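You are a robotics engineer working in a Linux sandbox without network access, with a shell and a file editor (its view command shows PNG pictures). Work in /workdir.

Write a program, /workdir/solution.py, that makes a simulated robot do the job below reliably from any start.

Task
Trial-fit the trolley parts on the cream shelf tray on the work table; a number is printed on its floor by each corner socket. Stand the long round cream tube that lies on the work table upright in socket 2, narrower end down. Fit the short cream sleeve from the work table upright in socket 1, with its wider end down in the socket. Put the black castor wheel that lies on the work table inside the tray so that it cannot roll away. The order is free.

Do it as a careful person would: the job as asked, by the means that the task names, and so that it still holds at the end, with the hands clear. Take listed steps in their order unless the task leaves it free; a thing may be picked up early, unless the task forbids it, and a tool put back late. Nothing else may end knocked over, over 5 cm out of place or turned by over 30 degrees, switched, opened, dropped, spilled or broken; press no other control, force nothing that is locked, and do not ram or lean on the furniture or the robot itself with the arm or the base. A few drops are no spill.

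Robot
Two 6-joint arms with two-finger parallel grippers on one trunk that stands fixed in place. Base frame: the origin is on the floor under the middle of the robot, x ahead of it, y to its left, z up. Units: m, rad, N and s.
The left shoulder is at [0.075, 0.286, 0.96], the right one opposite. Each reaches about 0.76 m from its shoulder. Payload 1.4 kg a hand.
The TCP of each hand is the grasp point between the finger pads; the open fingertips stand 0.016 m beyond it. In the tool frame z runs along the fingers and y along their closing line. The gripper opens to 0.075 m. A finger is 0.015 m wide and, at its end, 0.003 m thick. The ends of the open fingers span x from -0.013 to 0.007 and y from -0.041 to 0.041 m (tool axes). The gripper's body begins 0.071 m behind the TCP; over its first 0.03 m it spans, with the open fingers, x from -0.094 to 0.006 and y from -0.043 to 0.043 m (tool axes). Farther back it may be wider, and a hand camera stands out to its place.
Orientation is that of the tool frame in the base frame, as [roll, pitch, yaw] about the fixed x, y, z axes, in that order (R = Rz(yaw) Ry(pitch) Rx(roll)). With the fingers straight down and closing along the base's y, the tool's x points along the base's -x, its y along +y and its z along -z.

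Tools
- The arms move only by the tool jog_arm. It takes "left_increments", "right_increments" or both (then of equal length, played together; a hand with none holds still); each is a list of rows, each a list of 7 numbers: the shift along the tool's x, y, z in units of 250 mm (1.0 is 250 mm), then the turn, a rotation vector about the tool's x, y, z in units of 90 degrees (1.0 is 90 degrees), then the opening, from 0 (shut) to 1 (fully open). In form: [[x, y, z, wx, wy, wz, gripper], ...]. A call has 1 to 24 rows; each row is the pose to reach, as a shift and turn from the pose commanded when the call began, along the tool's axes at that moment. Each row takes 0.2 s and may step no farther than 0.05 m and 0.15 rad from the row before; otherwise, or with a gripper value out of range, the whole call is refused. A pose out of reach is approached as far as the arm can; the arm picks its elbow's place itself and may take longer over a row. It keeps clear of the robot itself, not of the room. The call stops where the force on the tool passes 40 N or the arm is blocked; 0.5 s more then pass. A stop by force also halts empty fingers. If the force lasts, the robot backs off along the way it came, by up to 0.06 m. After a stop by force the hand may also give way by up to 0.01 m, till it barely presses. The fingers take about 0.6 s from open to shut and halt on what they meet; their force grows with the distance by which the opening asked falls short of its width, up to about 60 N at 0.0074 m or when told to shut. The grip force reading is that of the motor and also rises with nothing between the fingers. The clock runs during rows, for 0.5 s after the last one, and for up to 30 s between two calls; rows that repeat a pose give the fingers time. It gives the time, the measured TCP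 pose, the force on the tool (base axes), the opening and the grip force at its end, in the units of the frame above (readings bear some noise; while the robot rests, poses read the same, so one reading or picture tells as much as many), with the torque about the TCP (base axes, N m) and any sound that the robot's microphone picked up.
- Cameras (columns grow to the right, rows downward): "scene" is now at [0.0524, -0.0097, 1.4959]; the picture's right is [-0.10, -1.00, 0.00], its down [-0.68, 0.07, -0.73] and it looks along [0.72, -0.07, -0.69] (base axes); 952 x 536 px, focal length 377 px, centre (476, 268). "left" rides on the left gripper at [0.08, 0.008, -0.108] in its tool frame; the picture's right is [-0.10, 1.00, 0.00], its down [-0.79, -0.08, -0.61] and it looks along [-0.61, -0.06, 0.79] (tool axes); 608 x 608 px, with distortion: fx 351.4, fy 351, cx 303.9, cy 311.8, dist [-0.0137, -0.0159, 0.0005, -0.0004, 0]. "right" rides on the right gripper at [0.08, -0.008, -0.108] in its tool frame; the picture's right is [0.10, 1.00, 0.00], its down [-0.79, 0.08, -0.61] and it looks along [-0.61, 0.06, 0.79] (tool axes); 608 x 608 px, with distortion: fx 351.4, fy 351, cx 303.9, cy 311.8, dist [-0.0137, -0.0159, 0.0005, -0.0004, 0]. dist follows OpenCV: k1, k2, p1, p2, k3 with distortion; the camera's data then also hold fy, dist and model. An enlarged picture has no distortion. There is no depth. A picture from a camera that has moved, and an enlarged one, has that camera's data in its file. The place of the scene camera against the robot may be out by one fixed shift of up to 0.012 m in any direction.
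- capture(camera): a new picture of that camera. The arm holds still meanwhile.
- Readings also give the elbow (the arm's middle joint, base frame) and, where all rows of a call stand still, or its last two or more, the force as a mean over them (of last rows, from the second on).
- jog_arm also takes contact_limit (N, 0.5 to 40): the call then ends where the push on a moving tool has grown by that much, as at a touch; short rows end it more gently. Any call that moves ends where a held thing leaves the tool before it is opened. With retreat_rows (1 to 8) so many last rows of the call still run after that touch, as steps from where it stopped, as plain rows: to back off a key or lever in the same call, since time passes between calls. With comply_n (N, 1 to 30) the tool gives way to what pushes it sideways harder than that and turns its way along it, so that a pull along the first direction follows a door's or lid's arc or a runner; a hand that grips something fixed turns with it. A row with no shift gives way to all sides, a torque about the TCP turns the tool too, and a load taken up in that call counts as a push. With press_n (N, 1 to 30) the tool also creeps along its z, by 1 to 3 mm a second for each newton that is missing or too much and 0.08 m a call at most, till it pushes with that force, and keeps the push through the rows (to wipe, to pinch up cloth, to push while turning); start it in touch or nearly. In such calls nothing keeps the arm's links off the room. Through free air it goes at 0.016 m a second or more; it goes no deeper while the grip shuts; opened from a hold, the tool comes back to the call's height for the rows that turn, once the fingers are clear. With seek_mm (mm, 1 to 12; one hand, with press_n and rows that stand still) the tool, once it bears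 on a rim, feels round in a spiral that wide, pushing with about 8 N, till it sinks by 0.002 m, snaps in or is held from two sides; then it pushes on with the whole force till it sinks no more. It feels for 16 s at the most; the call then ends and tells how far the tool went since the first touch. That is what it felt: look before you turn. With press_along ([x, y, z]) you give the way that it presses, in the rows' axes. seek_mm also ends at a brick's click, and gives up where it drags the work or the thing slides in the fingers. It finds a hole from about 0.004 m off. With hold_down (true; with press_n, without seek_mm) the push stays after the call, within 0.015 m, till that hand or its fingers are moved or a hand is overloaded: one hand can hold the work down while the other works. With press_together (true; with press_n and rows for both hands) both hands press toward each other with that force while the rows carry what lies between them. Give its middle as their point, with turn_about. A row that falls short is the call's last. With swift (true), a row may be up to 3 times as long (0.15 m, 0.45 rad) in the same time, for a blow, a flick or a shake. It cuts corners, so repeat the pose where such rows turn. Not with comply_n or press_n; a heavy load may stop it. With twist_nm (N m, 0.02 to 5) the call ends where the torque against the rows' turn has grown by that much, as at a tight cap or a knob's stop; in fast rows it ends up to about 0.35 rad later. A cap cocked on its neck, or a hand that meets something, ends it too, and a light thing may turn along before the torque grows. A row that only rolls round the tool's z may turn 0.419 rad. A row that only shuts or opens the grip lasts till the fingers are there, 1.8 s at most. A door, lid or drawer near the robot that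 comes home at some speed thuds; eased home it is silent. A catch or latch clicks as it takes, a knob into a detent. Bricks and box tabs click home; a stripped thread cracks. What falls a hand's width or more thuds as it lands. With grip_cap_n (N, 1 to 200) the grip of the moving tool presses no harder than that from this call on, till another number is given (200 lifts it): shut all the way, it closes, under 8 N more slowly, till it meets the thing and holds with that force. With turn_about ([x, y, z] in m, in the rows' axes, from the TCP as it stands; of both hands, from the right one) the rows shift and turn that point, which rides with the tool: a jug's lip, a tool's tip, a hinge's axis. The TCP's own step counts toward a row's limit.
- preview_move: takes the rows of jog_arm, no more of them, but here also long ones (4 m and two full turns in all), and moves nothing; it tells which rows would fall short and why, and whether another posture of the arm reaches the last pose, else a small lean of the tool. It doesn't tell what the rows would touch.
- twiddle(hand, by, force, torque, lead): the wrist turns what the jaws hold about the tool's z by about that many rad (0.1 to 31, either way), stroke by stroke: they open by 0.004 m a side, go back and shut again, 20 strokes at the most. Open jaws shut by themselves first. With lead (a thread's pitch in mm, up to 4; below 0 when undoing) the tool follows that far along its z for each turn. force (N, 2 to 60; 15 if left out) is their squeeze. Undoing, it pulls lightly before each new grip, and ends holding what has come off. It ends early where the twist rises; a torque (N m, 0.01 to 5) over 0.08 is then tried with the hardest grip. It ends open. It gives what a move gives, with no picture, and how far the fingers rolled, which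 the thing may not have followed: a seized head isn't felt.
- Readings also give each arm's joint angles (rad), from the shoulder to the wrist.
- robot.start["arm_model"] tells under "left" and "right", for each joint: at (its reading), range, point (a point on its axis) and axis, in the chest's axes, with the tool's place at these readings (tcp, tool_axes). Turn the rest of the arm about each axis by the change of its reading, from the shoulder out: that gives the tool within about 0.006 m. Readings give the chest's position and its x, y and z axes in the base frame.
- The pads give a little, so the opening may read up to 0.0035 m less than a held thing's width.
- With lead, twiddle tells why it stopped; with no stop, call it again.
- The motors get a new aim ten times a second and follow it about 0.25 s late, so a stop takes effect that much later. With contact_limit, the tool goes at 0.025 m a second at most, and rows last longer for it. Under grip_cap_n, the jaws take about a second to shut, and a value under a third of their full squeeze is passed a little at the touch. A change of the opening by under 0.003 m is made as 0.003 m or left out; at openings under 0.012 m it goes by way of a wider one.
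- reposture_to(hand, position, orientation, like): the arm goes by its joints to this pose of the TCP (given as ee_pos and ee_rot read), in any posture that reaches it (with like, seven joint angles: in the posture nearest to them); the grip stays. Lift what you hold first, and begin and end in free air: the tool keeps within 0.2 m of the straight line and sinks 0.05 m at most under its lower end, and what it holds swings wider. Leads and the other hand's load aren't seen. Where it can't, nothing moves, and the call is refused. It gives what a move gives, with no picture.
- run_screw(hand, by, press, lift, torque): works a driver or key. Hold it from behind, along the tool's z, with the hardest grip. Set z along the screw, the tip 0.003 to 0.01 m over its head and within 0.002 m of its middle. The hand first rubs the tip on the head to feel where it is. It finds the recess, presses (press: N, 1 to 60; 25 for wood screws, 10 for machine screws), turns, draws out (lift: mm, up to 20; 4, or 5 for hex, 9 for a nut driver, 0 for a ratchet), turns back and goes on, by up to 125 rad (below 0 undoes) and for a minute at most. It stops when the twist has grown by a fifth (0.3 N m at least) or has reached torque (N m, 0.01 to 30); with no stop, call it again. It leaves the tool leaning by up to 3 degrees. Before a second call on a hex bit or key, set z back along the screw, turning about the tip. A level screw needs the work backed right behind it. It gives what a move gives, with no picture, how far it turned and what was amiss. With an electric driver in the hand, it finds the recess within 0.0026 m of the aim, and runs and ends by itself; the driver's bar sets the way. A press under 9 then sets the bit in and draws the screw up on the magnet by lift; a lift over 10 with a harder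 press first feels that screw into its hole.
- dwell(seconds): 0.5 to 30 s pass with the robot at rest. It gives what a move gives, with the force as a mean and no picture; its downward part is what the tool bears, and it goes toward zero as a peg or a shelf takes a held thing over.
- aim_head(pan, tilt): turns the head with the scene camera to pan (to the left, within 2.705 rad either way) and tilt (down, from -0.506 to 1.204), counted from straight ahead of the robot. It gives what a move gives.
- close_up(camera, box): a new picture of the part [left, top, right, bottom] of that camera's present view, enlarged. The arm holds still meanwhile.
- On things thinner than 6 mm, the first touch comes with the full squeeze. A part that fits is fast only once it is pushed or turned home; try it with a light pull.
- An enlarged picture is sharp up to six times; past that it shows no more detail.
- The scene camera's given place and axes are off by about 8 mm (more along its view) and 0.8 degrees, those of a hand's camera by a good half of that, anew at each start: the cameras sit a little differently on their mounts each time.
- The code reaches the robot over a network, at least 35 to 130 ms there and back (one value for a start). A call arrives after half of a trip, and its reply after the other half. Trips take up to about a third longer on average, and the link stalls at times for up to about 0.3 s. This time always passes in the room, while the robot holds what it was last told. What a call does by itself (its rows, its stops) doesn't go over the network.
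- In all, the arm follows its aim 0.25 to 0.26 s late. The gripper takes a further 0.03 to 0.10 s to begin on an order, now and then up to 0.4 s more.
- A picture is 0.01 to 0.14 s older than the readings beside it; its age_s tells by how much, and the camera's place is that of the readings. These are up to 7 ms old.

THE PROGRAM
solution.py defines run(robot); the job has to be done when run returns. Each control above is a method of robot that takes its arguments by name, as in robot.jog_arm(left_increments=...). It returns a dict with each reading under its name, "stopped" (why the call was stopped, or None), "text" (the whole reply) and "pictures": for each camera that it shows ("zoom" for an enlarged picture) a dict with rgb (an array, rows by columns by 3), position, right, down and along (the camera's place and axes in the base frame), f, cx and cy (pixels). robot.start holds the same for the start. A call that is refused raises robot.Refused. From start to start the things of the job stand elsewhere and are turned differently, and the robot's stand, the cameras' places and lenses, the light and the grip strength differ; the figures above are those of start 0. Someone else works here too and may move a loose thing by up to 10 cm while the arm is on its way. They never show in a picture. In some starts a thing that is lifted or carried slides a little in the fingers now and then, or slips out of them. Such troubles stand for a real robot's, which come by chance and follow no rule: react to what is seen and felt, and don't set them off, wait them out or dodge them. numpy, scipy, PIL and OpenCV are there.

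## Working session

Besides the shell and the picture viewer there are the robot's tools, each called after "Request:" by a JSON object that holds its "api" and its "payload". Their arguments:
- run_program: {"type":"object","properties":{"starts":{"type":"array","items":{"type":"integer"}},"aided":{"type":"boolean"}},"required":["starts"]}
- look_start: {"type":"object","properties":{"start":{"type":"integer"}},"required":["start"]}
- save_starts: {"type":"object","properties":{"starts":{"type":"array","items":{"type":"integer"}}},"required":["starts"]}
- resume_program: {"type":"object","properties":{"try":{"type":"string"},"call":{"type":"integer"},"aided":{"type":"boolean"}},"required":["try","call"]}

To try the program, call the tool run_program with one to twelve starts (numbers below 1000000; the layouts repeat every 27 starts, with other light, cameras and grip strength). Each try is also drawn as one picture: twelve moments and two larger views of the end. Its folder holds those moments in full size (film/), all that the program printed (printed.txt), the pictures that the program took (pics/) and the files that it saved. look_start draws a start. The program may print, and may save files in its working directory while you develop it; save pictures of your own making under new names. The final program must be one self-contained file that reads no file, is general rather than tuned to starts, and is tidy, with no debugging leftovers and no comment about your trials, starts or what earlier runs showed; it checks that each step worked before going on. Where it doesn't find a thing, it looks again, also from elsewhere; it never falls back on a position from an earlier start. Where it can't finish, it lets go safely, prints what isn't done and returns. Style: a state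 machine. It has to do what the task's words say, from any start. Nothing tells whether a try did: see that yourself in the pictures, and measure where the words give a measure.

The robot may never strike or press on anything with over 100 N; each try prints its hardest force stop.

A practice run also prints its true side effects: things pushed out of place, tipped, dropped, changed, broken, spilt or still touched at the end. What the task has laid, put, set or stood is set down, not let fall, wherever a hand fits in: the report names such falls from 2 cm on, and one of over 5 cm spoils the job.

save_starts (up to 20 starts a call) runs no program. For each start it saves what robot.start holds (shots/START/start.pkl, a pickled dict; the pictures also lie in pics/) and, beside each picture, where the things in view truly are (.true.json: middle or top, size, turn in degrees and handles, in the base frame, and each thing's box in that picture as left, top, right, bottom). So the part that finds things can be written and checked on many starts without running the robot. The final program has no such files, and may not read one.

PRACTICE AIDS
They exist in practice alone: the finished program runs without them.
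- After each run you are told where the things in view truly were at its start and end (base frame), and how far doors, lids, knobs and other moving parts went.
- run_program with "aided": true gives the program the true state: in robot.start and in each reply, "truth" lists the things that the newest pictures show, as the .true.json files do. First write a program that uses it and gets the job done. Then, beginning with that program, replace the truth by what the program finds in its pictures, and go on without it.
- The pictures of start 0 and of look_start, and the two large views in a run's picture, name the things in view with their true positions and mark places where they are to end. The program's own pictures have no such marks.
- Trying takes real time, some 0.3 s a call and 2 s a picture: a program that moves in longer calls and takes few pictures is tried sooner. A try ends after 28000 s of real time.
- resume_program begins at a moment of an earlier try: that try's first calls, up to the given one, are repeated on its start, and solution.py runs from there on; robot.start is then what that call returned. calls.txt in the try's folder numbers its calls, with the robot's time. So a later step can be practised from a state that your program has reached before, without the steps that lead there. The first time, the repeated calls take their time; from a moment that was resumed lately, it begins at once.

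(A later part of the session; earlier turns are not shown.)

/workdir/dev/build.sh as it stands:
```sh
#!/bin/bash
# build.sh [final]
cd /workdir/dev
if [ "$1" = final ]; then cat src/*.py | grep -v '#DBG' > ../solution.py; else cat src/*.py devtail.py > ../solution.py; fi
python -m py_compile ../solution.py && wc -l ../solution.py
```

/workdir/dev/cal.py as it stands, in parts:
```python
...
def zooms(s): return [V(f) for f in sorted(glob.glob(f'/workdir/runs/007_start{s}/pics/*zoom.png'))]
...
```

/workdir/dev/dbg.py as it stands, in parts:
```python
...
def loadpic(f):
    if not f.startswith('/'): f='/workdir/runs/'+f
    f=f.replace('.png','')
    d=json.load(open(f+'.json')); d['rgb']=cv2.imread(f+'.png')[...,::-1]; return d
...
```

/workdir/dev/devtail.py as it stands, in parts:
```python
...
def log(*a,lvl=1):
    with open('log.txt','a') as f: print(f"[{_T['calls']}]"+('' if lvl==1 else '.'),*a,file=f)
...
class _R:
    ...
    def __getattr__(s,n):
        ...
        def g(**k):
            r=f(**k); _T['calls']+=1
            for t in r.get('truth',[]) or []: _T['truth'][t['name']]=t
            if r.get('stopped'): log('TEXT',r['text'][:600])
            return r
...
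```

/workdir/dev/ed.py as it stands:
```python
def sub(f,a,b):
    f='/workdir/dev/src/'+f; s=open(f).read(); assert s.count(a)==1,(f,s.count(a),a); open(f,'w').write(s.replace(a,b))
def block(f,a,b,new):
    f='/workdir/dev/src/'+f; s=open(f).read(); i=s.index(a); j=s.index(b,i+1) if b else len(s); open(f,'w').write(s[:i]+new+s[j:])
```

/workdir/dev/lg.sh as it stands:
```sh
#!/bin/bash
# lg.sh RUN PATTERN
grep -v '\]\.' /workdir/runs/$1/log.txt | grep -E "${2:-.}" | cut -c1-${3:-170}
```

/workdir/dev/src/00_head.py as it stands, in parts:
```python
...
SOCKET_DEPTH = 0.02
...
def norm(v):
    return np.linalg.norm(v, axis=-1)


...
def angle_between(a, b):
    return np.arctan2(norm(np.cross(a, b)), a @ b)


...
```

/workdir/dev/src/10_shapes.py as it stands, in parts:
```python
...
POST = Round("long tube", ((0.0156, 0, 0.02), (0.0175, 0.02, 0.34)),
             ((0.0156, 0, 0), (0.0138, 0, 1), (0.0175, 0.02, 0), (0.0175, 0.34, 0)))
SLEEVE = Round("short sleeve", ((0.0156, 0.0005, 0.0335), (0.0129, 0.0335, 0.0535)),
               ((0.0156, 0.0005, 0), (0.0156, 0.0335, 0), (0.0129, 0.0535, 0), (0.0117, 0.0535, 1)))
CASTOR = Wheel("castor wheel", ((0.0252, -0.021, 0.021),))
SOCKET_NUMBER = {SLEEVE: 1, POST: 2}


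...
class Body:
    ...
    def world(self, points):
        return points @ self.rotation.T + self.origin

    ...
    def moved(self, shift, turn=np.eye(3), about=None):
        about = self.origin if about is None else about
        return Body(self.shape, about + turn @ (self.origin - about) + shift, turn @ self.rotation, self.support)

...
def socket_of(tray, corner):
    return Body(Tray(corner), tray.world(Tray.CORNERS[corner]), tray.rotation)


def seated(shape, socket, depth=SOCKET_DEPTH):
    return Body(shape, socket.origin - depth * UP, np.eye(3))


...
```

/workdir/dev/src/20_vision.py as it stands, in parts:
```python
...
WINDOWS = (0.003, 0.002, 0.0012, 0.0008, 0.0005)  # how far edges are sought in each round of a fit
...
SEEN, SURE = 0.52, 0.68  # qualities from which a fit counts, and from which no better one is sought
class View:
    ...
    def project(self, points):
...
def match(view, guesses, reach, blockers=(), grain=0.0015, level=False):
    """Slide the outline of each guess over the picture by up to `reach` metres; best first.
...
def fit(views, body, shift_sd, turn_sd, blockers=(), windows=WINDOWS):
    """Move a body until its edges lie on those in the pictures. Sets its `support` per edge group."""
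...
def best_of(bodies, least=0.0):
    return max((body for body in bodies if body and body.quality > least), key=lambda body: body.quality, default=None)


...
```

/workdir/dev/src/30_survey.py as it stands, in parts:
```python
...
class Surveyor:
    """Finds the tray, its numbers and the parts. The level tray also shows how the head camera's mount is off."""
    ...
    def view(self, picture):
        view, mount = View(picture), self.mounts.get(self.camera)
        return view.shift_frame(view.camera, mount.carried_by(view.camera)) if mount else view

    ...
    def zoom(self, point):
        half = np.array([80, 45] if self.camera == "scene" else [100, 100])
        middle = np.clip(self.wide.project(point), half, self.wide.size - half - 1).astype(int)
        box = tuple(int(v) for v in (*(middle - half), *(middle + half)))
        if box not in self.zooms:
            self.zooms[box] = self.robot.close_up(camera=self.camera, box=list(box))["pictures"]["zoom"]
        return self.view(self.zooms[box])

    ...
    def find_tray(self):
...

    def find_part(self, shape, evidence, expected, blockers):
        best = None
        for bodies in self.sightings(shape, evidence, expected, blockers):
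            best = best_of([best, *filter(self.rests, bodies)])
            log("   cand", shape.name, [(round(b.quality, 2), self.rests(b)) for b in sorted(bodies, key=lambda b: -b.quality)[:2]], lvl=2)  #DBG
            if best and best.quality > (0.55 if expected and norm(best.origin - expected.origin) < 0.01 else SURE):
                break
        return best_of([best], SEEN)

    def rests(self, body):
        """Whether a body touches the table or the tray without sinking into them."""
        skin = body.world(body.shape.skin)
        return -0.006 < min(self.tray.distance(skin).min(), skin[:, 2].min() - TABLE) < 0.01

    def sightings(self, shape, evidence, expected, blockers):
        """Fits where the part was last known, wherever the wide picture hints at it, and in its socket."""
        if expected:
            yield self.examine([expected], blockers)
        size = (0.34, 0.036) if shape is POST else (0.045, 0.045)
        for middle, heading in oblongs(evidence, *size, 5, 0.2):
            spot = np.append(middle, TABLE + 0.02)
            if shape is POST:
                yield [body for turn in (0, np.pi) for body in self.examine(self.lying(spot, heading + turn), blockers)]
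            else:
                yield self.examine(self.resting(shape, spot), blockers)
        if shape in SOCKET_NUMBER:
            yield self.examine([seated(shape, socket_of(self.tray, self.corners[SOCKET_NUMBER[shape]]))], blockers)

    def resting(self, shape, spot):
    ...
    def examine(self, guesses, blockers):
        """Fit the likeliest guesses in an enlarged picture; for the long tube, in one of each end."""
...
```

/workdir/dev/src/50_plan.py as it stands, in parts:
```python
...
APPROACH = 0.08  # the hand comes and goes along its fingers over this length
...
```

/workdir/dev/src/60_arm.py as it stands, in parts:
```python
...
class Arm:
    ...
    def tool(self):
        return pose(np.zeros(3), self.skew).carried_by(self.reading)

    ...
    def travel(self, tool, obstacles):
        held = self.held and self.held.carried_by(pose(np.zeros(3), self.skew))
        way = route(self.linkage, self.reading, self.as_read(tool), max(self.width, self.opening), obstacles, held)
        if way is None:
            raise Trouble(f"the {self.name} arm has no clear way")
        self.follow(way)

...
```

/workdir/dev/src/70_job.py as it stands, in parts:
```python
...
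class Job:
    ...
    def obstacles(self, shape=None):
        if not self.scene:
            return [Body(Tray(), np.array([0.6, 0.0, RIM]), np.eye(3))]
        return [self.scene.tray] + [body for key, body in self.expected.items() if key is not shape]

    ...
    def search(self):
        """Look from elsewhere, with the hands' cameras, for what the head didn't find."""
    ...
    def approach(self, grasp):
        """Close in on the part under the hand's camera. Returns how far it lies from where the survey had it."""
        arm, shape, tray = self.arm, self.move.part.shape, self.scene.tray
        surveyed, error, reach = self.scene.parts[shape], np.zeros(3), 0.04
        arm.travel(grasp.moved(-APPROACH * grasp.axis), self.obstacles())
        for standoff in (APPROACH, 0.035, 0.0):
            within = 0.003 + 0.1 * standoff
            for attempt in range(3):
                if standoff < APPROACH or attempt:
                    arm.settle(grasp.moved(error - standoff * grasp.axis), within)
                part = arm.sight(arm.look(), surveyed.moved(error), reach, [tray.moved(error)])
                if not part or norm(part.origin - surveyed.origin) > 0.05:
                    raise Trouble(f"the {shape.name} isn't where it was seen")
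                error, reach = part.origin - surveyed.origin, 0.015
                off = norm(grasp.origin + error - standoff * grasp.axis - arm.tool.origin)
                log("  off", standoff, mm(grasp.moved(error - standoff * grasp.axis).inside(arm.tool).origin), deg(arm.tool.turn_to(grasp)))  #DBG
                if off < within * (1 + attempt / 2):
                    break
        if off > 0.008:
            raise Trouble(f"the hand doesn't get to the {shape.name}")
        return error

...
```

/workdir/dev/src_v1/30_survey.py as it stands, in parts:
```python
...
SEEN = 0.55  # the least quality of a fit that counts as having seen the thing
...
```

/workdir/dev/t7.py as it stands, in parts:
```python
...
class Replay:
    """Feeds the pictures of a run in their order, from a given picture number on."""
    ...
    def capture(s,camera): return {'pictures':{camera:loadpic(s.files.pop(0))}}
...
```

```bash
cd /workdir/dev && cat > t11.py <<'EOF'
from t7 import *
out=[]
for run in sorted(glob.glob('/workdir/runs/02[234]_start*')):
    run=os.path.basename(run)
    S=Surveyor(Replay(run,1)); S.capture('scene')
    try:
        if not S.find_tray(): print(run,'no tray'); continue
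    except Exception as e: print(run,e); continue
    vs=[S.view(z) for z in S.zooms.values()]
    q=[]
    for i in range(4):
        e=seated(SLEEVE,socket_of(S.tray,i)); v=max(vs,key=lambda v:-norm(v.project(e.origin)-v.size/2))
        S.zoom=lambda p:v
        bs=[b for b in S.examine([e],[S.tray]) if norm(b.origin-e.origin)<.01 and angle_between(b.axis,e.axis)<.2]
        q.append(round(max([b.quality for b in bs],default=0),2))
    print(run,q,flush=True)
EOF
python t11.py; grep -h 'short sleeve \[.*DONE' ../runs/02*/log.txt | sed 's/.* q \([0-9.]*\) .*/\1/' | sort | tr '\n' ' '; echo; grep -h 'trolley post \[.*DONE' ../runs/02*/log.txt | sed 's/.* q \([0-9.]*\) .*/\1/' | sort | tr '\n' ' '
```

```text
022_start10 [0.5, 0.38, 0.39, 0.39]
022_start13 [0.46, 0.53, 0.33, 0.38]
022_start16 [0.38, 0.21, 0.26, 0.58]
022_start18 [0.38, 0.36, 0.47, 0.5]
022_start24 [0.31, 0.49, 0.18, 0.2]
023_start10 [0.47, 0.35, 0.28, 0.43]
023_start14 [0.21, 0.17, 0.35, 0.32]
023_start24 [0.35, 0.5, 0.21, 0.19]
023_start7 [0.37, 0.47, 0.33, 0.33]
024_start14 [0.2, 0.19, 0.35, 0.3]
024_start27 [0.36, 0.3, 0.23, 0.17]
024_start35 [0.49, 0.28, 0.26, 0.23]
024_start46 [0.42, 0.57, 0.36, 0.27]
024_start57 [0.37, 0.39, 0.16, 0.2]
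024_start63 [0.36, 0.26, 0.19, 0.39]
024_start71 [0.4, 0.31, 0.45, 0.46]
024_start80 [0.38, 0.27, 0.43, 0.48]
0.55 0.6 0.6 0.6 0.6 0.61 0.61 0.61 0.61 0.61 0.61 0.61 0.61 0.61 0.61 0.62 0.62 0.62 0.62 0.62 0.62 0.62 0.62 0.62 0.63 0.63 0.63 0.63 0.63 0.63 0.63 0.63 0.63 0.63 0.63 0.63 0.63 0.63 0.64 0.64 0.64 0.64 0.64 0.64 0.64 0.65 0.65 0.65 0.65 0.65 0.65 0.65 0.65 0.65 0.65 0.66 0.66 0.66 0.66 0.66 0.66 0.66 0.67 0.67 0.67 0.67 0.67 0.67 0.67 0.67 0.68 0.68 0.68 0.68 0.68 0.68 0.69 0.69 0.69 0.69 0.69 0.69 0.69 0.69 0.69 0.7 0.7 0.7 0.7 0.71 0.71 0.71 0.71 0.71 0.72 0.72 0.72 0.72 0.73 0.73 0.73 0.74 0.74 0.74 0.74 0.74 0.74 0.75 0.76 0.77 0.78 0.79 
0.53 0.55 0.55 0.55 0.56 0.57 0.57 0.57 0.6 0.6 0.6 0.61 0.62 0.63 0.65 0.69 0.71 0.72 0.74 0.75 0.75 0.77 0.77 0.78 0.79 0.8 0.8 0.81 0.83 0.84 0.86 
```

```bash
cd /workdir/dev && cat > sv.py <<'EOF'
from dbg import *
import os,re
def surveys(run):
    """yields (call number of capture, Surveyor with tray found, zoom pictures)"""
    files=[f for f in sorted(glob.glob(f'/workdir/runs/{run}/pics/*.png')) if not os.path.basename(f).startswith('000')]
    calls=[l.split() for l in open(f'/workdir/runs/{run}/calls.txt')]
    pc=[i+1 for i,c in enumerate(calls) if c[3] in('capture','close_up')]
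    S=Surveyor(None)
    for k,f in enumerate(files):
        if not f.endswith('_scene.png'): continue
        zs=[]
        for g in files[k+1:]:
            if not g.endswith('_zoom.png'): break
            zs.append(loadpic(g))
        pic=loadpic(f); S.camera='scene'; S.wide=S.view(pic)
        def zoom(p,zs=zs):
            vs=[S.view(z) for z in zs]; return min(vs,key=lambda v:norm(v.project(p)-v.size/2))
        S.zoom=zoom
        if S.find_tray():
            S.wide=S.view(pic); yield pc[k],pc[k]+len(zs),S
def logged(run,call):
    L=open(f'/workdir/runs/{run}/log.txt').read().split('\n'); out={}
    for i,l in enumerate(L):
        m=re.match(r'\[(\d+)\] tray',l)
        if m and int(m.group(1))>=call:
            return L[i:i+4]
EOF
cat > t12.py <<'EOF'
from sv import *
for run in sys.argv[1:]:
    emp=[];se=[]
    for c,c2,S in surveys(run):
        lg=logged(run,c)
        if not lg: continue
        done='DONE' in lg[2] or (run.endswith('63') and c>170); pd='DONE' in lg[3]
        post=[seated(POST,socket_of(S.tray,S.corners[2]))]*pd
        e=seated(SLEEVE,socket_of(S.tray,S.corners[1])); v=S.zoom(e.world(SLEEVE.spine).mean(0))
        b=fit([v],e,(.002,.002,.002),.02,[S.tray]+post,WINDOWS[1:])
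        sk=fit([v],socket_of(S.tray,S.corners[1]),.001,.005,post,WINDOWS[2:])
        (se if done else emp).append(f'{b.quality:.2f}/{sk.quality:.2f}'+'P'*pd)
    print(run,'empty',*emp,'| seated',*se,flush=True)
EOF
(python t12.py 022_start10 022_start13 022_start16 022_start18 022_start24 023_start10 023_start7 023_start24 > /tmp/a.txt & python t12.py 024_start14 024_start27 024_start35 024_start46 024_start57 024_start63 024_start71 > /tmp/b.txt; wait; cat /tmp/a.txt /tmp/b.txt)
```

```text
022_start10 empty 0.24/0.84 0.29/0.86 0.33/0.86 0.32/0.82 0.32/0.84 0.39/0.88 0.40/0.85 0.36/0.89 0.37/0.89 0.34/0.86 0.37/0.86 0.37/0.84 0.41/0.85 0.36/0.90 0.34/0.90 | seated 0.70/0.53 0.71/0.54 0.71/0.55P 0.68/0.62P
022_start13 empty 0.27/0.87 0.18/0.81 0.29/0.85 0.36/0.86 0.34/0.85 0.67/0.61P | seated 0.68/0.59 0.64/0.61 0.67/0.59P 0.62/0.61P 0.73/0.62P
022_start16 empty 0.30/0.89 0.34/0.90 0.34/0.90 0.35/0.90 | seated 0.71/0.68 0.68/0.68 0.72/0.69P 0.71/0.68P
022_start18 empty 0.30/0.88 0.28/0.89 0.32/0.88 0.33/0.88 | seated 0.61/0.62 0.66/0.64 0.65/0.63 0.64/0.62 0.65/0.62 0.66/0.62P
022_start24 empty 0.25/0.88 0.24/0.88 0.18/0.90 0.26/0.89 0.18/0.88 0.18/0.91 0.24/0.91 0.15/0.87 0.22/0.90 0.26/0.87 0.19/0.87 0.17/0.89 0.25/0.89 0.20/0.87 0.19/0.91 0.29/0.89 0.18/0.89 0.21/0.91 0.27/0.90 0.17/0.87 0.19/0.89 0.27/0.87 0.19/0.88 0.18/0.90 0.26/0.89 0.18/0.87 0.18/0.90 0.27/0.87 0.17/0.88 0.22/0.90 0.29/0.88 0.20/0.88 0.17/0.89 0.26/0.89 0.20/0.88 0.20/0.90 0.26/0.87 0.20/0.88 0.21/0.90 0.23/0.86 0.16/0.86 0.19/0.91 0.25/0.87 0.18/0.88 0.18/0.90 0.26/0.89 0.19/0.87 0.22/0.90 0.28/0.88 0.17/0.87 0.21/0.90 0.25/0.89 0.21/0.87 0.19/0.89 0.29/0.89 0.17/0.88 0.21/0.88 | seated
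023_start10 empty 0.26/0.87 0.31/0.87 0.31/0.85 | seated 0.67/0.56 0.67/0.57 0.66/0.57P 0.67/0.61P
023_start7 empty 0.22/0.86 0.23/0.86 0.25/0.87 0.28/0.85 0.26/0.85 | seated 0.63/0.59 0.63/0.60 0.63/0.60 0.63/0.59 0.63/0.58P 0.69/0.61P
023_start24 empty 0.26/0.89 0.22/0.87 0.28/0.91 0.25/0.92 | seated 0.66/0.70 0.67/0.70 0.71/0.70P 0.70/0.64P
024_start14 empty 0.30/0.88 0.32/0.88 | seated 0.66/0.71 0.66/0.72 0.65/0.72 0.65/0.73P
024_start27 empty 0.35/0.87 0.27/0.87 | seated 0.70/0.73
024_start35 empty 0.37/0.87 0.34/0.86 | seated 0.72/0.70 0.71/0.69 0.70/0.68 0.72/0.70P 0.72/0.71P
024_start46 empty 0.31/0.89 0.29/0.88 0.30/0.89 0.37/0.88 | seated 0.65/0.63 0.67/0.64 0.67/0.64 0.69/0.64 0.64/0.64P 0.68/0.62P
024_start57 empty 0.28/0.87 0.29/0.87 0.29/0.86 | seated 0.70/0.73 0.71/0.72 0.75/0.72P
024_start63 empty 0.17/0.83 0.22/0.82 0.25/0.90 | seated 0.60/0.60 0.50/0.26P
024_start71 empty 0.28/0.88 0.31/0.87 0.37/0.89 | seated 0.71/0.62 0.71/0.61 0.72/0.63P 0.70/0.63P
```

```bash
cd /workdir/dev && python - <<'EOF'
import sys; sys.path.insert(0,'/workdir/dev')
from ed import *
block('30_survey.py',"    def find_part(self","    def rests(self",'''    def find_part(self, shape, evidence, expected, blockers):
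        best = self.find_seated(shape, blockers) if shape in SOCKET_NUMBER else None
        if best and expected and norm(best.origin - expected.origin) < 0.015:
            return best
        for bodies in self.sightings(shape, evidence, expected, blockers):
            best = best_of([best, *filter(self.rests, bodies)])
            log("   cand", shape.name, [(round(b.quality, 2), self.rests(b)) for b in sorted(bodies, key=lambda b: -b.quality)[:2]], lvl=2)  #DBG
            if best and best.quality > (0.55 if expected and norm(best.origin - expected.origin) < 0.01 else SURE):
                break
        return best_of([best], SEEN)

    def find_seated(self, shape, blockers):
        """A tube in its socket, unless the picture fits the empty socket much better."""
        socket = socket_of(self.tray, self.corners[SOCKET_NUMBER[shape]])
        views = [self.zoom(socket.origin)]
        empty = fit(views, socket, 0.001, 0.005, blockers[1:], WINDOWS[2:])
        guesses = [seated(shape, socket, depth) for depth in (SOCKET_DEPTH, 0.015, 0.01)]
        return best_of((fit(views, guess, 0.002, 0.02, blockers, WINDOWS[1:]) for guess in guesses),
                       max(empty.quality - 0.25, 0.3))

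''')
sub('30_survey.py','''        """Fits where the part was last known, wherever the wide picture hints at it, and in its socket."""''','''        """Fits where the part was last known, and wherever the wide picture hints at it."""''')
sub('30_survey.py','''        if shape in SOCKET_NUMBER:
            yield self.examine([seated(shape, socket_of(self.tray, self.corners[SOCKET_NUMBER[shape]]))], blockers)
''','')
sub('30_survey.py','''        if box not in self.zooms:
''','''        box = next((taken for taken in self.zooms if np.abs(np.subtract(taken, box)).max() <= 12), box)
        if box not in self.zooms:
''')
EOF
cat > t12.py <<'EOF'
from sv import *
for run in sys.argv[1:]:
    out={k:[] for k in ('Pe','Ps','Se','Ss')}
    for n,(c,c2,S) in enumerate(surveys(run)):
        lg=logged(run,c)
        if not lg or n>14: continue
        done='DONE' in lg[2] or (run.endswith('63') and c>170); pd='DONE' in lg[3]
        p=S.find_seated(POST,[S.tray]); s=S.find_seated(SLEEVE,[S.tray]+[p]*bool(p))
        for k,b,d,sh in (('P',p,pd,POST),('S',s,done,SLEEVE)):
            so=socket_of(S.tray,S.corners[SOCKET_NUMBER[sh]])
            out[k+'es'[d]].append(f'{b.quality:.2f}/{(so.origin-b.origin)[2]*1000:.0f}' if b else '-')
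    print(run,' | '.join(k+' '+' '.join(v) for k,v in out.items()),flush=True)
EOF
(python t12.py 022_start10 022_start13 022_start16 022_start18 023_start10 023_start7 023_start24 > /tmp/a.txt & python t12.py 024_start14 024_start27 024_start35 024_start46 024_start57 024_start63 024_start71 024_start80 > /tmp/b.txt; wait; cat /tmp/a.txt /tmp/b.txt)
```

```text
022_start10 Pe - - - - - - - - - - - - - - - | Ps  | Se - - - - - - - - - - - - - - - | Ss 
022_start13 Pe - - - - - - - | Ps 0.98/20 0.97/20 0.97/20 0.96/20 | Se - - - - - 0.65/21 | Ss 0.64/21 0.64/21 0.66/21 0.62/21 0.71/21
022_start16 Pe - - - - - - | Ps 0.97/20 0.97/20 | Se - - - - | Ss 0.73/18 0.70/18 0.75/18 0.71/20
022_start18 Pe - - - - - - - - - | Ps 0.97/20 | Se - - - - | Ss 0.61/21 0.66/21 0.65/21 0.64/21 0.65/21 0.66/21
023_start10 Pe - - - - - | Ps 0.97/20 0.97/20 | Se - - - | Ss 0.71/18 0.73/18 0.73/18 0.67/20
023_start7 Pe - - - - - - - - - | Ps 0.98/20 0.96/20 | Se - - - - - | Ss 0.66/18 0.67/18 0.65/18 0.66/18 0.65/18 0.64/20
023_start24 Pe - - - - - - | Ps 0.97/20 0.98/20 | Se - - - - | Ss 0.68/18 0.72/18 0.72/20 0.72/20
024_start14 Pe 0.65/20 0.65/20 0.63/20 0.61/20 0.64/20 | Ps 0.89/20 | Se - - | Ss 0.66/20 0.66/20 0.65/20 0.65/20
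024_start27 Pe - - - | Ps  | Se - - | Ss 0.74/20
024_start35 Pe - - - - - | Ps 0.96/20 0.97/20 | Se - - | Ss 0.74/20 0.72/18 0.72/18 0.70/18 0.74/18
024_start46 Pe - - - - - - - - | Ps 0.96/20 0.97/20 | Se - - - - | Ss 0.65/21 0.67/21 0.67/21 0.69/21 0.64/21 0.68/21
024_start57 Pe - - - - - | Ps 0.87/20 | Se - - - | Ss 0.70/20 0.72/18 0.76/18
024_start63 Pe - - - - | Ps 0.98/20 | Se - - - | Ss 0.60/21 0.50/21
024_start71 Pe - - - - - | Ps 0.98/20 0.98/20 | Se - - - | Ss 0.71/21 0.71/21 0.72/21 0.69/21
024_start80 Pe - - - - - - - - - - - - - - - | Ps  | Se - - - | Ss 0.63/21 0.69/21 0.68/21 0.69/21 0.67/21 0.69/21 0.68/21 0.70/21 0.69/21 0.69/21 0.68/21 0.67/21
```

```bash
cd /workdir/dev && python - <<'EOF'
import sys; sys.path.insert(0,'/workdir/dev')
from ed import *
sub('30_survey.py','''        """A tube in its socket, unless the picture fits the empty socket much better."""''','''        """A tube in its socket, unless the picture fits the empty socket better. The sleeve leaves much of that in view."""''')
sub('30_survey.py','max(empty.quality - 0.25, 0.3))','max(empty.quality - 0.22 * (shape is SLEEVE), 0.3))')
sub('70_job.py','''                off = norm(grasp.origin + error - standoff * grasp.axis - arm.tool.origin)
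''','''                miss = grasp.origin + error - standoff * grasp.axis - arm.tool.origin
                off = norm(miss - lengthwise * (miss @ surveyed.axis) * surveyed.axis)
''')
sub('70_job.py','''        arm.travel(grasp.moved(-APPROACH * grasp.axis), self.obstacles())
''','''        lengthwise = 0.7 if shape is POST and not self.move.fits else 0.0  # the share of a miss along it that is forgiven
        arm.travel(grasp.moved(-APPROACH * grasp.axis), self.obstacles())
''')
EOF
cd /workdir; grep -A3 -E 'TEXT' runs/024_start80/log.txt | cut -c1-600; dev/lg.sh 024_start46 '^\[(2[34][0-9]|25[0-9])\]' 200;  dev/lg.sh 024_start57 '^\[(5[0-9]|6[0-9])\]' 200
```

```text
[684] TEXT t: 1178.1
left_ee_pos: [0.7518, 0.263, 0.8624]
left_ee_rot: [-3.061, 1.33, -2.784]
left_contact_force: [-10.6, 1.9, 6.3]
[238] tray [476.7, 43.3, 805.0] -92.6 0.78 {3: 0, 4: 1, 1: 2, 2: 3} from home [-59.0, 1.6, 0.0] -0.3 true [0.475, 0.043, 0.771]
[238]    castor wheel [336.3, 2.7, 791.7] q 0.84 lean 2.8 head 179.6 err [3.3, 2.7, -0.3] None DONE 
[238]    short sleeve [719.1, -132.9, 810.7] q 0.67 lean 1.4 head -11.1 err [-0.9, -2.9, -0.3] 0 DONE [-0.5, 0.1, -21.3]
[238]    trolley post [465.7, 98.8, 787.4] q 0.71 lean 90.0 head 0.1 err [2.7, 0.8, -1.6] 90  [-438.3, -98.3, -17.5]
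[238] == CHOOSE
[238] move long tube PICK left [0.15 0.   1.83 0.2  0.  ] [285.0, 315.0, 777.5] [0.0, -0.0, 74.9] False
[238] == PICK
[242]   sight Round (0.91, [6.0, -4.2, -3.9], [0.4, -1.1, 1.7])
[242]   off 0.08 [6.2, -14.2, -6.0] [-0.2, -1.7, -2.2]
[244]   sight Round (0.88, [0.4, -0.3, -0.9], [-0.0, 0.1, -0.0])
[244]   off 0.08 [1.1, 2.5, -6.7] [-0.2, -0.2, -0.1]
[247]   sight Round (0.95, [17.3, 2.1, -3.0], [-0.1, -0.2, -0.3])
[247]   off 0.035 [14.8, 1.6, -4.2] [-0.2, -0.2, 0.2]
[250]   sight Round (0.94, [12.8, -1.2, -4.1], [0.1, 0.1, 0.4])
[250]   off 0.035 [12.1, -2.4, -2.2] [0.2, 0.4, -0.3]
[252]   sight Round (0.95, [17.6, -0.4, -3.6], [-0.0, -0.6, -0.2])
[252] TROUBLE the long tube isn't where it was seen
[252] == RECOVER
[254] == SURVEY
[54] tray [743.4, -15.9, 805.0] -92.0 0.85 {1: 0, 2: 1, 3: 2, 4: 3} from home [-0.1, -0.1, 0.0] 0.0 true [0.746, -0.014, 0.771]
[54]    castor wheel [579.0, -70.2, 794.1] q 0.7 lean 3.5 head -138.2 err [-1.0, -0.2, 2.1] None DONE 
[54]    short sleeve [307.9, 201.0, 787.3] q 0.74 lean 0.3 head 23.3 err [-2.1, -1.0, 0.3] 0  [-191.6, 43.1, -44.7]
[54]    trolley post [498.1, -421.5, 777.8] q 0.82 lean 90.3 head -34.2 err [-3.9, -0.5, 0.8] 90  [-130.3, -154.0, -26.3]
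[54] == CHOOSE
[54] move short sleeve PICK left [0.05 0.01 0.61 0.   1.  ] [499.4, 157.8, 785.0] [0.1, -0.3, -23.3] True
[54] == PICK
[58]   sight Round (0.78, [-3.4, -0.8, -0.0], [0.9, -0.3, -0.6])
[58]   off 0.08 [-2.0, 0.0, 0.6] [-1.0, 1.1, -0.4]
[60]   sight Round (0.05, [-1.2, -4.6, 3.3], [-0.3, 0.0, 0.2])
[60] TROUBLE the short sleeve isn't where it was seen
[60] == RECOVER
[62] == SURVEY
```

```bash
cd /workdir/dev && python - <<'EOF'
import sys; sys.path.insert(0,'/workdir/dev')
from ed import *
sub('70_job.py','''                miss = grasp.origin + error - standoff * grasp.axis - arm.tool.origin
                off = norm(miss - lengthwise * (miss @ surveyed.axis) * surveyed.axis)
''','''                off = norm(grasp.origin + error - standoff * grasp.axis - arm.tool.origin)
''')
sub('70_job.py','''        lengthwise = 0.7 if shape is POST and not self.move.fits else 0.0  # the share of a miss along it that is forgiven
''','')
sub('70_job.py','''                error, reach = part.origin - surveyed.origin, 0.015
''','''                shift = part.origin - surveyed.origin - error
                if shape is POST and part.support.get(POST_SHOULDER, 0) < 0.4:
                    shift -= (shift @ surveyed.axis) * surveyed.axis  # its plain sides tell nothing about this
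                error, reach = error + shift, 0.015
''')
sub('10_shapes.py','''SOCKET_NUMBER = {SLEEVE: 1, POST: 2}
''','''POST_SHOULDER = 2  # the group of edges where the long tube narrows
SOCKET_NUMBER = {SLEEVE: 1, POST: 2}
''')
EOF
cd /workdir; grep -A16 -E 'TEXT' runs/024_start80/log.txt | cut -c1-400; dev/lg.sh 024_start80 '^\[(67[0-9]|68[0-9])\]' 200; grep -E '^ *68[0-9] ' runs/024_start80/calls.txt | cut -c1-300
```

```text
[684] TEXT t: 1178.1
left_ee_pos: [0.7518, 0.263, 0.8624]
left_ee_rot: [-3.061, 1.33, -2.784]
left_contact_force: [-10.6, 1.9, 6.3]
left_ft_torque: [0.08, 0.5, 0.04]
left_width: 0.0339
left_gripper_force: 52.6
left_joint angles: [0.141, 1.105, 0.0, 1.178, -0.45, 1.974, 0.124]
left_elbow: [0.313, 0.264, 1.0791]
right_ee_pos: [0.004, -0.5317, 1.0169]
right_ee_rot: [3.133, 0.142, 1.349]
right_contact_force: [-0.9, -0.4, -0.3]
right_ft_torque: [0.03, -0.02, 0.01]
right_width: 0.0589
right_gripper_force: 0.0
right_joint angles: [-1.813, -0.08, 0.0, 1.742, 1.339, 1.559, -0.019]
right_elbow: [0.06, -0.2991, 1.2
[670]   held (0.89, [59.1, -0.1, 25.9], [0.0, 0.4, -0.0]) 0.0339
[670]   sight Tray (0.83, [-0.9, 2.0, -1.1], [-0.0, -0.1, 0.1])
[670]   miss rtz [-0.1, -4.0, 17.3] [-0.2, 3.2, 0.0] skew [0.6, 3.4, 1.2] [-3.1, -0.1, 2.1]
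[673]   held (0.89, [58.9, -0.1, 26.2], [0.0, 0.0, -0.1]) 0.0339
[673]   sight Tray (0.82, [-0.2, 0.3, 0.8], [-0.0, 0.1, 0.0])
[673]   miss rtz [-0.2, -1.0, 10.1] [-0.2, 3.2, 0.0] skew [0.6, 3.4, 1.1] [-1.6, 0.8, 1.5]
[676]   held (0.86, [59.2, -0.0, 25.7], [0.0, 0.7, -0.0]) 0.0339
[676]   sight Tray (0.79, [0.0, -0.8, 1.2], [-0.0, -0.0, 0.0])
[676]   miss rtz [-2.5, 0.6, 6.7] [0.1, 3.8, -0.0] skew [0.6, 3.4, 1.1] [-1.9, 0.2, 1.3]
[676]   hold [50.9, 11.7] [-4.3, -1.3, 44.4]
[676] == ENTER
[677]   entered rtz [-0.4, 0.3, -14.4] (14.0, 3, [0.761, 0.264, 0.785]) [-4.5, 0.7, 2.7]
[678]   upright rtz [6.2, -0.2, -15.0] (15.0, 1, [0.768, 0.264, 0.785]) [8.6, -1.7, 0.4]
[678] == PUSH_HOME
[680]   depth (0.43, [-0.1, 0.5, 15.8]) by readings [-4.8, 2.0, 15.4] true (15.0, 1, [0.768, 0.264, 0.785])
[681]   pushed 22 [-2.5, 1.6, -4.3] [0.2, 0.4, 0.1] [5.4, -0.4, -0.2]
[683]   depth None by readings [-2.1, -0.4, 19.7] true (20.0, 0, [0.764, 0.264, 0.785])
[684] TEXT t: 1178.1
[684]   pushed 25 [-1.8, 0.0, -2.2] [0.3, -1.6, -0.2] [-10.6, 1.9, 6.3]
[686]   depth None by readings [-0.1, -0.9, 21.9] true (20.0, 0, [0.766, 0.265, 0.785])
[686] == RELEASE
[687]   release long tube ([0.766, 0.265, 0.955], 0)
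[688] SHORT , approached as far as the arm can: row 1 (row 1: the arm can't take that pose from this posture; short by 0.0 m and 0.07 rad)
[689]   released ([0.766, 0.265, 0.955], 0)
680 1169.1 s close_up
681 1174.7 s jog_arm
682 1174.8 s capture
683 1174.9 s close_up
684 1178.1 s jog_arm
685 1178.1 s capture
686 1178.2 s close_up
687 1178.5 s capture
688 1180.4 s jog_arm
689 1180.5 s capture
```

```bash
cd /workdir && python - <<'EOF'
import glob,re
for f in sorted(glob.glob('runs/02[1-4]_*/log.txt')):
    sh=None; out=[]
    for l in open(f):
        m=re.search(r'move (\w+) ',l)
        if m: sh=m.group(1)
        m=re.search(r'pushed (\d+) \[[-\d.]+, [-\d.]+, ([-\d.]+)\]',l)
        if m and sh=='long': out.append(f'<{m.group(1)}N {m.group(2)}>')
        m=re.search(r'depth (None|\(([\d.]+), \[([-\d.]+), ([-\d.]+), ([-\d.]+)\]\)) by readings \[[-\d.]+, [-\d.]+, ([-\d.]+)\] true (None|\(([-\d.]+))',l)
        if m and sh=='long': out.append(f'v{m.group(5)}(q{m.group(2)}) r{m.group(6)} T{m.group(8)}')
    print(f.split('/')[1],' '.join(out))
EOF
```

```text
021_start13 
021_start2 v15.4(q0.69) r16.2 T15.0 <14N -4.6> vNone(qNone) r23.8 T20.0
021_start24 v15.3(q0.55) r15.8 T15.0 <14N -3.6> vNone(qNone) r20.2 T19.0 <17N -1.1> vNone(qNone) r21.2 T20.0
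021_start9 v15.2(q0.72) r15.4 T15.0 <14N -4.4> v18.9(q0.63) r19.2 T19.0 <17N -0.7> v18.4(q0.62) r18.7 T20.0 <20N -0.2> v18.4(q0.59) r19.0 T20.0 <24N -2.5> v20.8(q0.37) r23.0 T20.0
022_start10 v15.5(q0.77) r15.7 T15.0 <14N -3.3> v18.4(q0.69) r19.0 T18.0 <17N -1.8> v21.0(q0.47) r20.7 T20.0
022_start13 v15.3(q0.57) r15.3 T15.0 <14N -4.6> v20.0(q0.33) r19.9 T19.0
022_start16 v15.9(q0.36) r15.9 T15.0 <14N -4.5> v20.3(q0.3) r20.4 T20.0
022_start18 v15.0(q0.73) r15.9 T15.0 <14N -4.6> v20.8(q0.45) r20.5 T20.0
022_start24 
023_start10 v15.4(q0.75) r16.3 T15.0 <14N -3.4> v20.9(q0.44) r19.7 T19.0
023_start14 
023_start24 v15.6(q0.58) r16.0 T15.0 <14N -2.8> v18.2(q0.48) r18.5 T18.0 <17N -2.1> vNone(qNone) r20.6 T20.0
023_start7 v15.6(q0.68) r15.0 T15.0 <14N -5.0> v20.7(q0.43) r20.0 T20.0
024_start14 v15.2(q0.82) r15.7 T15.0 <22N -4.6> v19.8(q0.5) r20.3 T20.0
024_start27 
024_start35 v15.4(q0.74) r15.4 T15.0 <22N -5.3> v20.9(q0.44) r20.7 T20.0
024_start46 v15.7(q0.6) r15.3 T15.0 <22N -5.2> v21.2(q0.39) r20.5 T20.0
024_start57 v15.2(q0.79) r15.9 T15.0 <22N -4.4> v21.1(q0.4) r20.3 T20.0
024_start63 v15.3(q0.69) r15.8 T15.0 <22N -4.7> v21.1(q0.45) r20.5 T20.0
024_start71 v15.2(q0.68) r16.2 T15.0 <22N -4.6> v18.7(q0.51) r20.8 T20.0 <25N -0.5> v18.7(q0.49) r21.1 T20.0
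024_start80 v15.8(q0.43) r15.4 T15.0 <22N -4.3> vNone(qNone) r19.7 T20.0 <25N -2.2> vNone(qNone) r21.9 T20.0
```

```bash
cd /workdir/dev && sed -i "s/log('TEXT',r\['text'\]\[:600\])/log('TEXT',r['stopped'])/" devtail.py && ./build.sh && cat >> ../solution.py <<'EOF'
_sv=Surveyor.survey; _cnt=[0]
def _survey(self,pan,tilt,last):
    sc=_sv(self,pan,tilt,last); _cnt[0]+=1
    if sc and _cnt[0]<=4: sc.parts={}
    return sc
Surveyor.survey=_survey
EOF
```

```text
1883 ../solution.py
```

Request:
{"api": "run_program", "payload": {"starts": [27,80,63,51], "aided": true}}

```text
start 27: the program ran to its end; ended at 425 s after 318 calls; force stops 0; side effects: none; picture: runs/025_start27/film.png
truly, at the start (base frame, m): trolley post middle [0.652, -0.371, 0.777], turned -124.0 degrees; shelf tray socket number 2 top [0.468, -0.212, 0.785], turned -90.0 degrees; castor middle [0.496, -0.385, 0.768], turned 140.0 degrees; shelf tray top [0.718, -0.047, 0.771], turned -90.0 degrees; short sleeve middle [0.629, 0.238, 0.787], turned 75.0 degrees; shelf tray socket number 1 top [0.468, 0.118, 0.785], turned -90.0 degrees; castor wheel middle [0.473, -0.402, 0.799], turned to 57.9 degrees (shut 0.0, open 360.0); castor wheel middle [0.463, -0.409, 0.778], turned to 58.6 degrees (shut 0.0, open 360.0); castor swivel middle [0.474, -0.4, 0.784], turned to -8.3 degrees (shut 0.0, open 360.0)
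truly, at the end (base frame, m): trolley post middle [0.467, -0.212, 0.955], turned -21.0 degrees; shelf tray socket number 2 top [0.467, -0.212, 0.785], turned -90.0 degrees; castor middle [0.613, -0.103, 0.792], turned 121.0 degrees; shelf tray top [0.719, -0.05, 0.771], turned -90.0 degrees; short sleeve middle [0.47, 0.118, 0.811], turned 47.0 degrees; shelf tray socket number 1 top [0.47, 0.118, 0.785], turned -90.0 degrees
truly, parts that move: castor wheel turns from 0 (shut) to 360 (open) degrees: 57.9 at the start, 57.9 to 58.6 on the way, 57.9 at the end; castor swivel turns from 0 (shut) to 360 (open) degrees: -8.3 at the start, -8.3 to -8.2 on the way, -8.2 at the end; castor wheel turns from 0 (shut) to 360 (open) degrees: 58.9 at the start, 58 to 58.9 on the way, 58 at the end; castor wheel turns from 0 (shut) to 360 (open) degrees: 58.8 at the start, 58 to 58.8 on the way, 58 at the end; castor wheel turns from 0 (shut) to 360 (open) degrees: 58.8 at the start, 58 to 58.8 on the way, 58 at the end; castor wheel turns from 0 (shut) to 360 (open) degrees: 58.8 at the start, 58 to 58.8 on the way, 58 at the end; castor wheel turns from 0 (shut) to 360 (open) degrees: 58.8 at the start, 58 to 58.8 on the way, 58 at the end; castor wheel turns from 0 (shut) to 360 (open) degrees: 58.8 at the start, 58 to 58.8 on the way, 58 at the end
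All three parts are in place.

start 80: the program ran to its end; ended at 731 s after 472 calls; force stops 0; side effects: none; picture: runs/025_start80/film.png
truly, at the start (base frame, m): trolley post middle [0.452, -0.271, 0.777], turned -124.0 degrees; castor middle [0.296, -0.285, 0.768], turned 140.0 degrees; shelf tray top [0.518, 0.098, 0.771], turned 78.0 degrees; short sleeve middle [0.243, 0.399, 0.787], turned 135.0 degrees; shelf tray socket number 1 top [0.728, -0.116, 0.785], turned 78.0 degrees; castor wheel middle [0.273, -0.302, 0.799], turned to 57.9 degrees (shut 0.0, open 360.0); castor swivel middle [0.274, -0.3, 0.784], turned to -8.3 degrees (shut 0.0, open 360.0); castor wheel middle [0.263, -0.309, 0.778], turned to 58.6 degrees (shut 0.0, open 360.0); shelf tray middle [0.518, 0.098, 0.783], turned 78.0 degrees
truly, at the end (base frame, m): trolley post middle [0.759, 0.249, 0.955], turned -40.0 degrees; shelf tray socket number 2 top [0.759, 0.249, 0.785], turned 86.0 degrees; castor middle [0.379, 0.074, 0.792], turned 152.0 degrees; shelf tray top [0.498, 0.102, 0.771], turned 86.0 degrees; short sleeve middle [0.735, -0.08, 0.811], turned -62.0 degrees; shelf tray socket number 1 top [0.735, -0.08, 0.785], turned 86.0 degrees
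truly, parts that move: castor wheel turns from 0 (shut) to 360 (open) degrees: 57.9 at the start, 57.9 to 58.6 on the way, 57.9 at the end; castor swivel turns from 0 (shut) to 360 (open) degrees: -8.3 at the start, -8.3 to -8.1 on the way, -8.1 at the end; castor wheel turns from 0 (shut) to 360 (open) degrees: 61.3 at the start, 58 to 61.3 on the way, 58 at the end; castor wheel turns from 0 (shut) to 360 (open) degrees: 61.2 at the start, 58 to 61.2 on the way, 58 at the end; castor wheel turns from 0 (shut) to 360 (open) degrees: 61.2 at the start, 58 to 61.2 on the way, 58 at the end; castor wheel turns from 0 (shut) to 360 (open) degrees: 61.2 at the start, 58 to 61.2 on the way, 58 at the end; castor wheel turns from 0 (shut) to 360 (open) degrees: 61.2 at the start, 58 to 61.2 on the way, 58 at the end; castor wheel turns from 0 (shut) to 360 (open) degrees: 61.2 at the start, 58 to 61.2 on the way, 58 at the end
pick: the castor wheel isn't where it was seen
recover: the left hand fell short of its way
recover: the left hand fell short of its way
recover: the left hand fell short of its way
recover: the left hand fell short of its way
recover: the left hand fell short of its way
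recover: the left hand fell short of its way
recover: the left hand fell short of its way
recover: the left hand fell short of its way
recover: the left hand fell short of its way
recover: the left hand fell short of its way
recover: the left hand fell short of its way
pick: the long tube left the fingers
pick: the long tube left the fingers
All three parts are in place.

start 63: the program ran to its end; ended at 447 s after 284 calls; force stops 0; side effects: none; picture: runs/025_start63/film.png
truly, at the start (base frame, m): trolley post middle [0.452, -0.371, 0.777], turned -124.0 degrees; shelf tray socket number 2 top [0.471, 0.283, 0.785], turned -174.0 degrees; castor middle [0.296, -0.385, 0.768], turned 140.0 degrees; shelf tray top [0.662, 0.053, 0.771], turned -174.0 degrees; short sleeve middle [0.36, 0.191, 0.787], turned -5.0 degrees; castor wheel middle [0.273, -0.402, 0.799], turned to 57.9 degrees (shut 0.0, open 360.0); castor swivel middle [0.274, -0.4, 0.784], turned to -8.3 degrees (shut 0.0, open 360.0); castor wheel middle [0.263, -0.409, 0.778], turned to 58.6 degrees (shut 0.0, open 360.0)
truly, at the end (base frame, m): trolley post middle [0.445, 0.284, 0.955], turned 39.0 degrees; shelf tray socket number 2 top [0.445, 0.284, 0.785], turned -170.0 degrees; castor middle [0.642, -0.079, 0.792], turned 133.0 degrees; shelf tray top [0.65, 0.066, 0.771], turned -170.0 degrees; short sleeve middle [0.77, 0.34, 0.811], turned 35.0 degrees; shelf tray socket number 1 top [0.77, 0.34, 0.785], turned -170.0 degrees
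truly, parts that move: castor wheel turns from 0 (shut) to 360 (open) degrees: 57.9 at the start, 57.9 to 58.7 on the way, 58 at the end; castor swivel turns from 0 (shut) to 360 (open) degrees: -8.3 at the start, -8.4 to -8.3 on the way, -8.3 at the end; castor wheel turns from 0 (shut) to 360 (open) degrees: 58.3 at the start, 58 to 58.3 on the way, 58 at the end; castor wheel turns from 0 (shut) to 360 (open) degrees: 58.3 at the start, 58 to 58.3 on the way, 58 at the end; castor wheel turns from 0 (shut) to 360 (open) degrees: 58.3 at the start, 58 to 58.3 on the way, 58 at the end; castor wheel turns from 0 (shut) to 360 (open) degrees: 58.3 at the start, 58 to 58.3 on the way, 58 at the end; castor wheel turns from 0 (shut) to 360 (open) degrees: 58.3 at the start, 58 to 58.3 on the way, 58 at the end; castor wheel turns from 0 (shut) to 360 (open) degrees: 58.3 at the start, 58 to 58.3 on the way, 58 at the end
All three parts are in place.

start 51: the program ran to its end; ended at 547 s after 368 calls; force stops 0; side effects: none; picture: runs/025_start51/film.png
truly, at the start (base frame, m): trolley post middle [0.652, -0.013, 0.777], turned -79.0 degrees; castor middle [0.552, -0.133, 0.768], turned -175.0 degrees; shelf tray top [0.506, 0.363, 0.771], turned 125.0 degrees; short sleeve middle [0.158, 0.519, 0.787], turned 129.0 degrees; shelf tray socket number 1 top [0.805, 0.37, 0.785], turned 125.0 degrees; castor wheel middle [0.548, -0.162, 0.799], turned to 57.9 degrees (shut 0.0, open 360.0); castor wheel middle [0.545, -0.174, 0.778], turned to 58.6 degrees (shut 0.0, open 360.0); castor swivel middle [0.547, -0.159, 0.784], turned to -8.3 degrees (shut 0.0, open 360.0); shelf tray middle [0.506, 0.363, 0.783], turned 125.0 degrees
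truly, at the end (base frame, m): trolley post middle [0.62, 0.622, 0.955], turned 40.0 degrees; shelf tray socket number 2 top [0.62, 0.622, 0.785], turned 123.0 degrees; castor middle [0.434, 0.241, 0.792], turned 173.0 degrees; shelf tray top [0.5, 0.348, 0.771], turned 123.0 degrees; short sleeve middle [0.799, 0.345, 0.811], turned 136.0 degrees; shelf tray socket number 1 top [0.799, 0.345, 0.785], turned 123.0 degrees
truly, parts that move: castor wheel turns from 0 (shut) to 360 (open) degrees: 57.9 at the start, 57.9 to 58.6 on the way, 58.2 at the end; castor swivel turns from 0 (shut) to 360 (open) degrees: -8.3 at the start, -8.8 to -8.3 on the way, -8.8 at the end; castor wheel turns from 0 (shut) to 360 (open) degrees: 57.9 at the start, 57.9 to 58.2 on the way, 58.2 at the end; castor wheel turns from 0 (shut) to 360 (open) degrees: 57.9 at the start, 57.9 to 58.2 on the way, 58.2 at the end; castor wheel turns from 0 (shut) to 360 (open) degrees: 57.9 at the start, 57.9 to 58.2 on the way, 58.2 at the end; castor wheel turns from 0 (shut) to 360 (open) degrees: 57.9 at the start, 57.9 to 58.2 on the way, 58.2 at the end; castor wheel turns from 0 (shut) to 360 (open) degrees: 57.9 at the start, 57.9 to 58.2 on the way, 58.2 at the end; castor wheel turns from 0 (shut) to 360 (open) degrees: 57.9 at the start, 57.9 to 59.1 on the way, 59.1 at the end
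All three parts are in place.
```

```bash
cd /workdir && grep -nE 'TROUBLE|== |move|SHORT|TEXT' runs/025_start80/log.txt | cut -c1-210 | head -90
```

```text
3:[0] == SURVEY
37:[46]    castor wheel NOT FOUND {'name': 'castor wheel', 'centre': [0.263, -0.309, 0.778], 'moves': 'turns', 'axis': [0.42, 0.27, 0.87], 'pivot': [0.268, -0.305, 0.789], 'now': 58.6, 'shut_open': [0.0, 360.0]
40:[46] == SEARCH
68:[73] == CHOOSE
69:[73] move castor wheel PICK left [ 0.    0.   -0.79  0.8   1.  ] [390.0, 175.0, 792.0] [0.0, 0.0, 90.8] False
70:[73] == PICK
76:[77] SHORT , approached as far as the arm can: row 3 (row 3: joint 4 at its end (1 is at the shoulder); short by 0.004 m and 0.0 rad)
81:[80] TROUBLE the castor wheel isn't where it was seen
82:[80] == RECOVER
85:[82] SHORT , approached as far as the arm can: row 4 (row 4: joint 4 at its end (1 is at the shoulder); short by 0.006 m and 0.0 rad)
86:[82] TROUBLE the left hand fell short of its way
87:[82] == RECOVER
90:[84] SHORT , approached as far as the arm can: row 1 (row 1: joint 4 at its end (1 is at the shoulder); short by 0.011 m and 0.0 rad)
91:[84] TROUBLE the left hand fell short of its way
92:[84] == RECOVER
95:[86] SHORT , approached as far as the arm can: row 1 (row 1: joint 4 at its end (1 is at the shoulder); short by 0.011 m and 0.0 rad)
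96:[86] TROUBLE the left hand fell short of its way
97:[86] == RECOVER
100:[88] SHORT , approached as far as the arm can: row 1 (row 1: joint 4 at its end (1 is at the shoulder); short by 0.011 m and 0.0 rad)
101:[88] TROUBLE the left hand fell short of its way
102:[88] == RECOVER
105:[90] SHORT , approached as far as the arm can: row 1 (row 1: joint 4 at its end (1 is at the shoulder); short by 0.011 m and 0.0 rad)
106:[90] TROUBLE the left hand fell short of its way
107:[90] == RECOVER
110:[92] SHORT , approached as far as the arm can: row 1 (row 1: joint 4 at its end (1 is at the shoulder); short by 0.011 m and 0.0 rad)
111:[92] TROUBLE the left hand fell short of its way
112:[92] == RECOVER
115:[94] SHORT , approached as far as the arm can: row 1 (row 1: joint 4 at its end (1 is at the shoulder); short by 0.011 m and 0.0 rad)
116:[94] TROUBLE the left hand fell short of its way
117:[94] == RECOVER
120:[96] SHORT , approached as far as the arm can: row 1 (row 1: joint 4 at its end (1 is at the shoulder); short by 0.012 m and 0.0 rad)
121:[96] TROUBLE the left hand fell short of its way
122:[96] == RECOVER
125:[98] SHORT , approached as far as the arm can: row 1 (row 1: joint 4 at its end (1 is at the shoulder); short by 0.011 m and 0.0 rad)
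126:[98] TROUBLE the left hand fell short of its way
127:[98] == RECOVER
130:[100] SHORT , approached as far as the arm can: row 1 (row 1: joint 4 at its end (1 is at the shoulder); short by 0.011 m and 0.0 rad)
131:[100] TROUBLE the left hand fell short of its way
132:[100] == RECOVER
135:[102] SHORT , approached as far as the arm can: row 1 (row 1: joint 4 at its end (1 is at the shoulder); short by 0.011 m and 0.0 rad)
136:[102] TROUBLE the left hand fell short of its way
137:[102] == RECOVER
139:[103] == SURVEY
153:[119] == CHOOSE
154:[119] move castor wheel PICK right [0.   0.   0.26 0.   1.  ] [355.0, 70.0, 792.0] [7.4, -25.4, -31.8] False
155:[119] == PICK
169:[129] == SET_DOWN
184:[137] == RELEASE
189:[141] == SURVEY
201:[154] == CHOOSE
202:[154] move short sleeve PICK left [0.05 0.01 0.61 0.   1.  ] [355.0, 175.0, 770.5] [0.2, -0.3, -53.5] False
203:[154] == PICK
221:[167] == SET_DOWN
237:[176] == RELEASE
242:[180] == SURVEY
254:[193] == CHOOSE
255:[193] move short sleeve PICK right [0.05 0.01 0.94 0.2  1.  ] [719.4, -121.3, 785.0] [0.1, -0.4, -15.9] True
256:[193] == PICK
280:[211] == CARRY_TO_SOCKET
290:[216] == LINE_UP
304:[225] == ENTER
309:[227] == PUSH_HOME
311:[230] TEXT stopped in row 13 (right hand): the arm was blocked; the commanded pose is now the measured one
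315:[232] == RELEASE
318:[234] SHORT , approached as far as the arm can: row 1 (row 1: the arm can't take that pose from this posture; short by 0.0 m and 0.052 rad)
321:[236] == SURVEY
332:[248] == CHOOSE
333:[248] move long tube SLIDE_TRAY right [0.06 0.   1.15 0.   1.  ] [483.6, 94.4, 805.0] [0.0, 0.0, 8.6] False
334:[248] == SLIDE_TRAY
350:[260] == SURVEY
365:[275] == CHOOSE
366:[275] move long tube PICK left [0.08 0.   2.3  0.5  0.  ] [320.0, 420.0, 777.5] [0.2, -0.3, 124.6] False
367:[275] == PICK
385:[289] TEXT stopped in row 8 (left hand): the held thing left the tool; the commanded pose is now the measured one
387:[289] TROUBLE the long tube left the fingers
388:[289] == RECOVER
391:[291] == SURVEY
403:[304] == CHOOSE
404:[304] move long tube PICK right [0.06 0.   1.22 0.   1.  ] [285.0, -175.0, 777.5] [-0.3, -0.2, -40.6] False
405:[304] == PICK
420:[315] == SET_DOWN
436:[324] == RELEASE
441:[328] == SURVEY
452:[340] == CHOOSE
453:[340] move long tube PICK left [0.08 0.   2.3  0.5  0.  ] [285.0, 420.0, 777.5] [0.0, -0.2, 165.0] False
454:[340] == PICK
476:[357] TEXT stopped in row 8 (left hand): the held thing left the tool; the commanded pose is now the measured one
478:[357] TROUBLE the long tube left the fingers
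479:[357] == RECOVER
482:[359] == SURVEY
```

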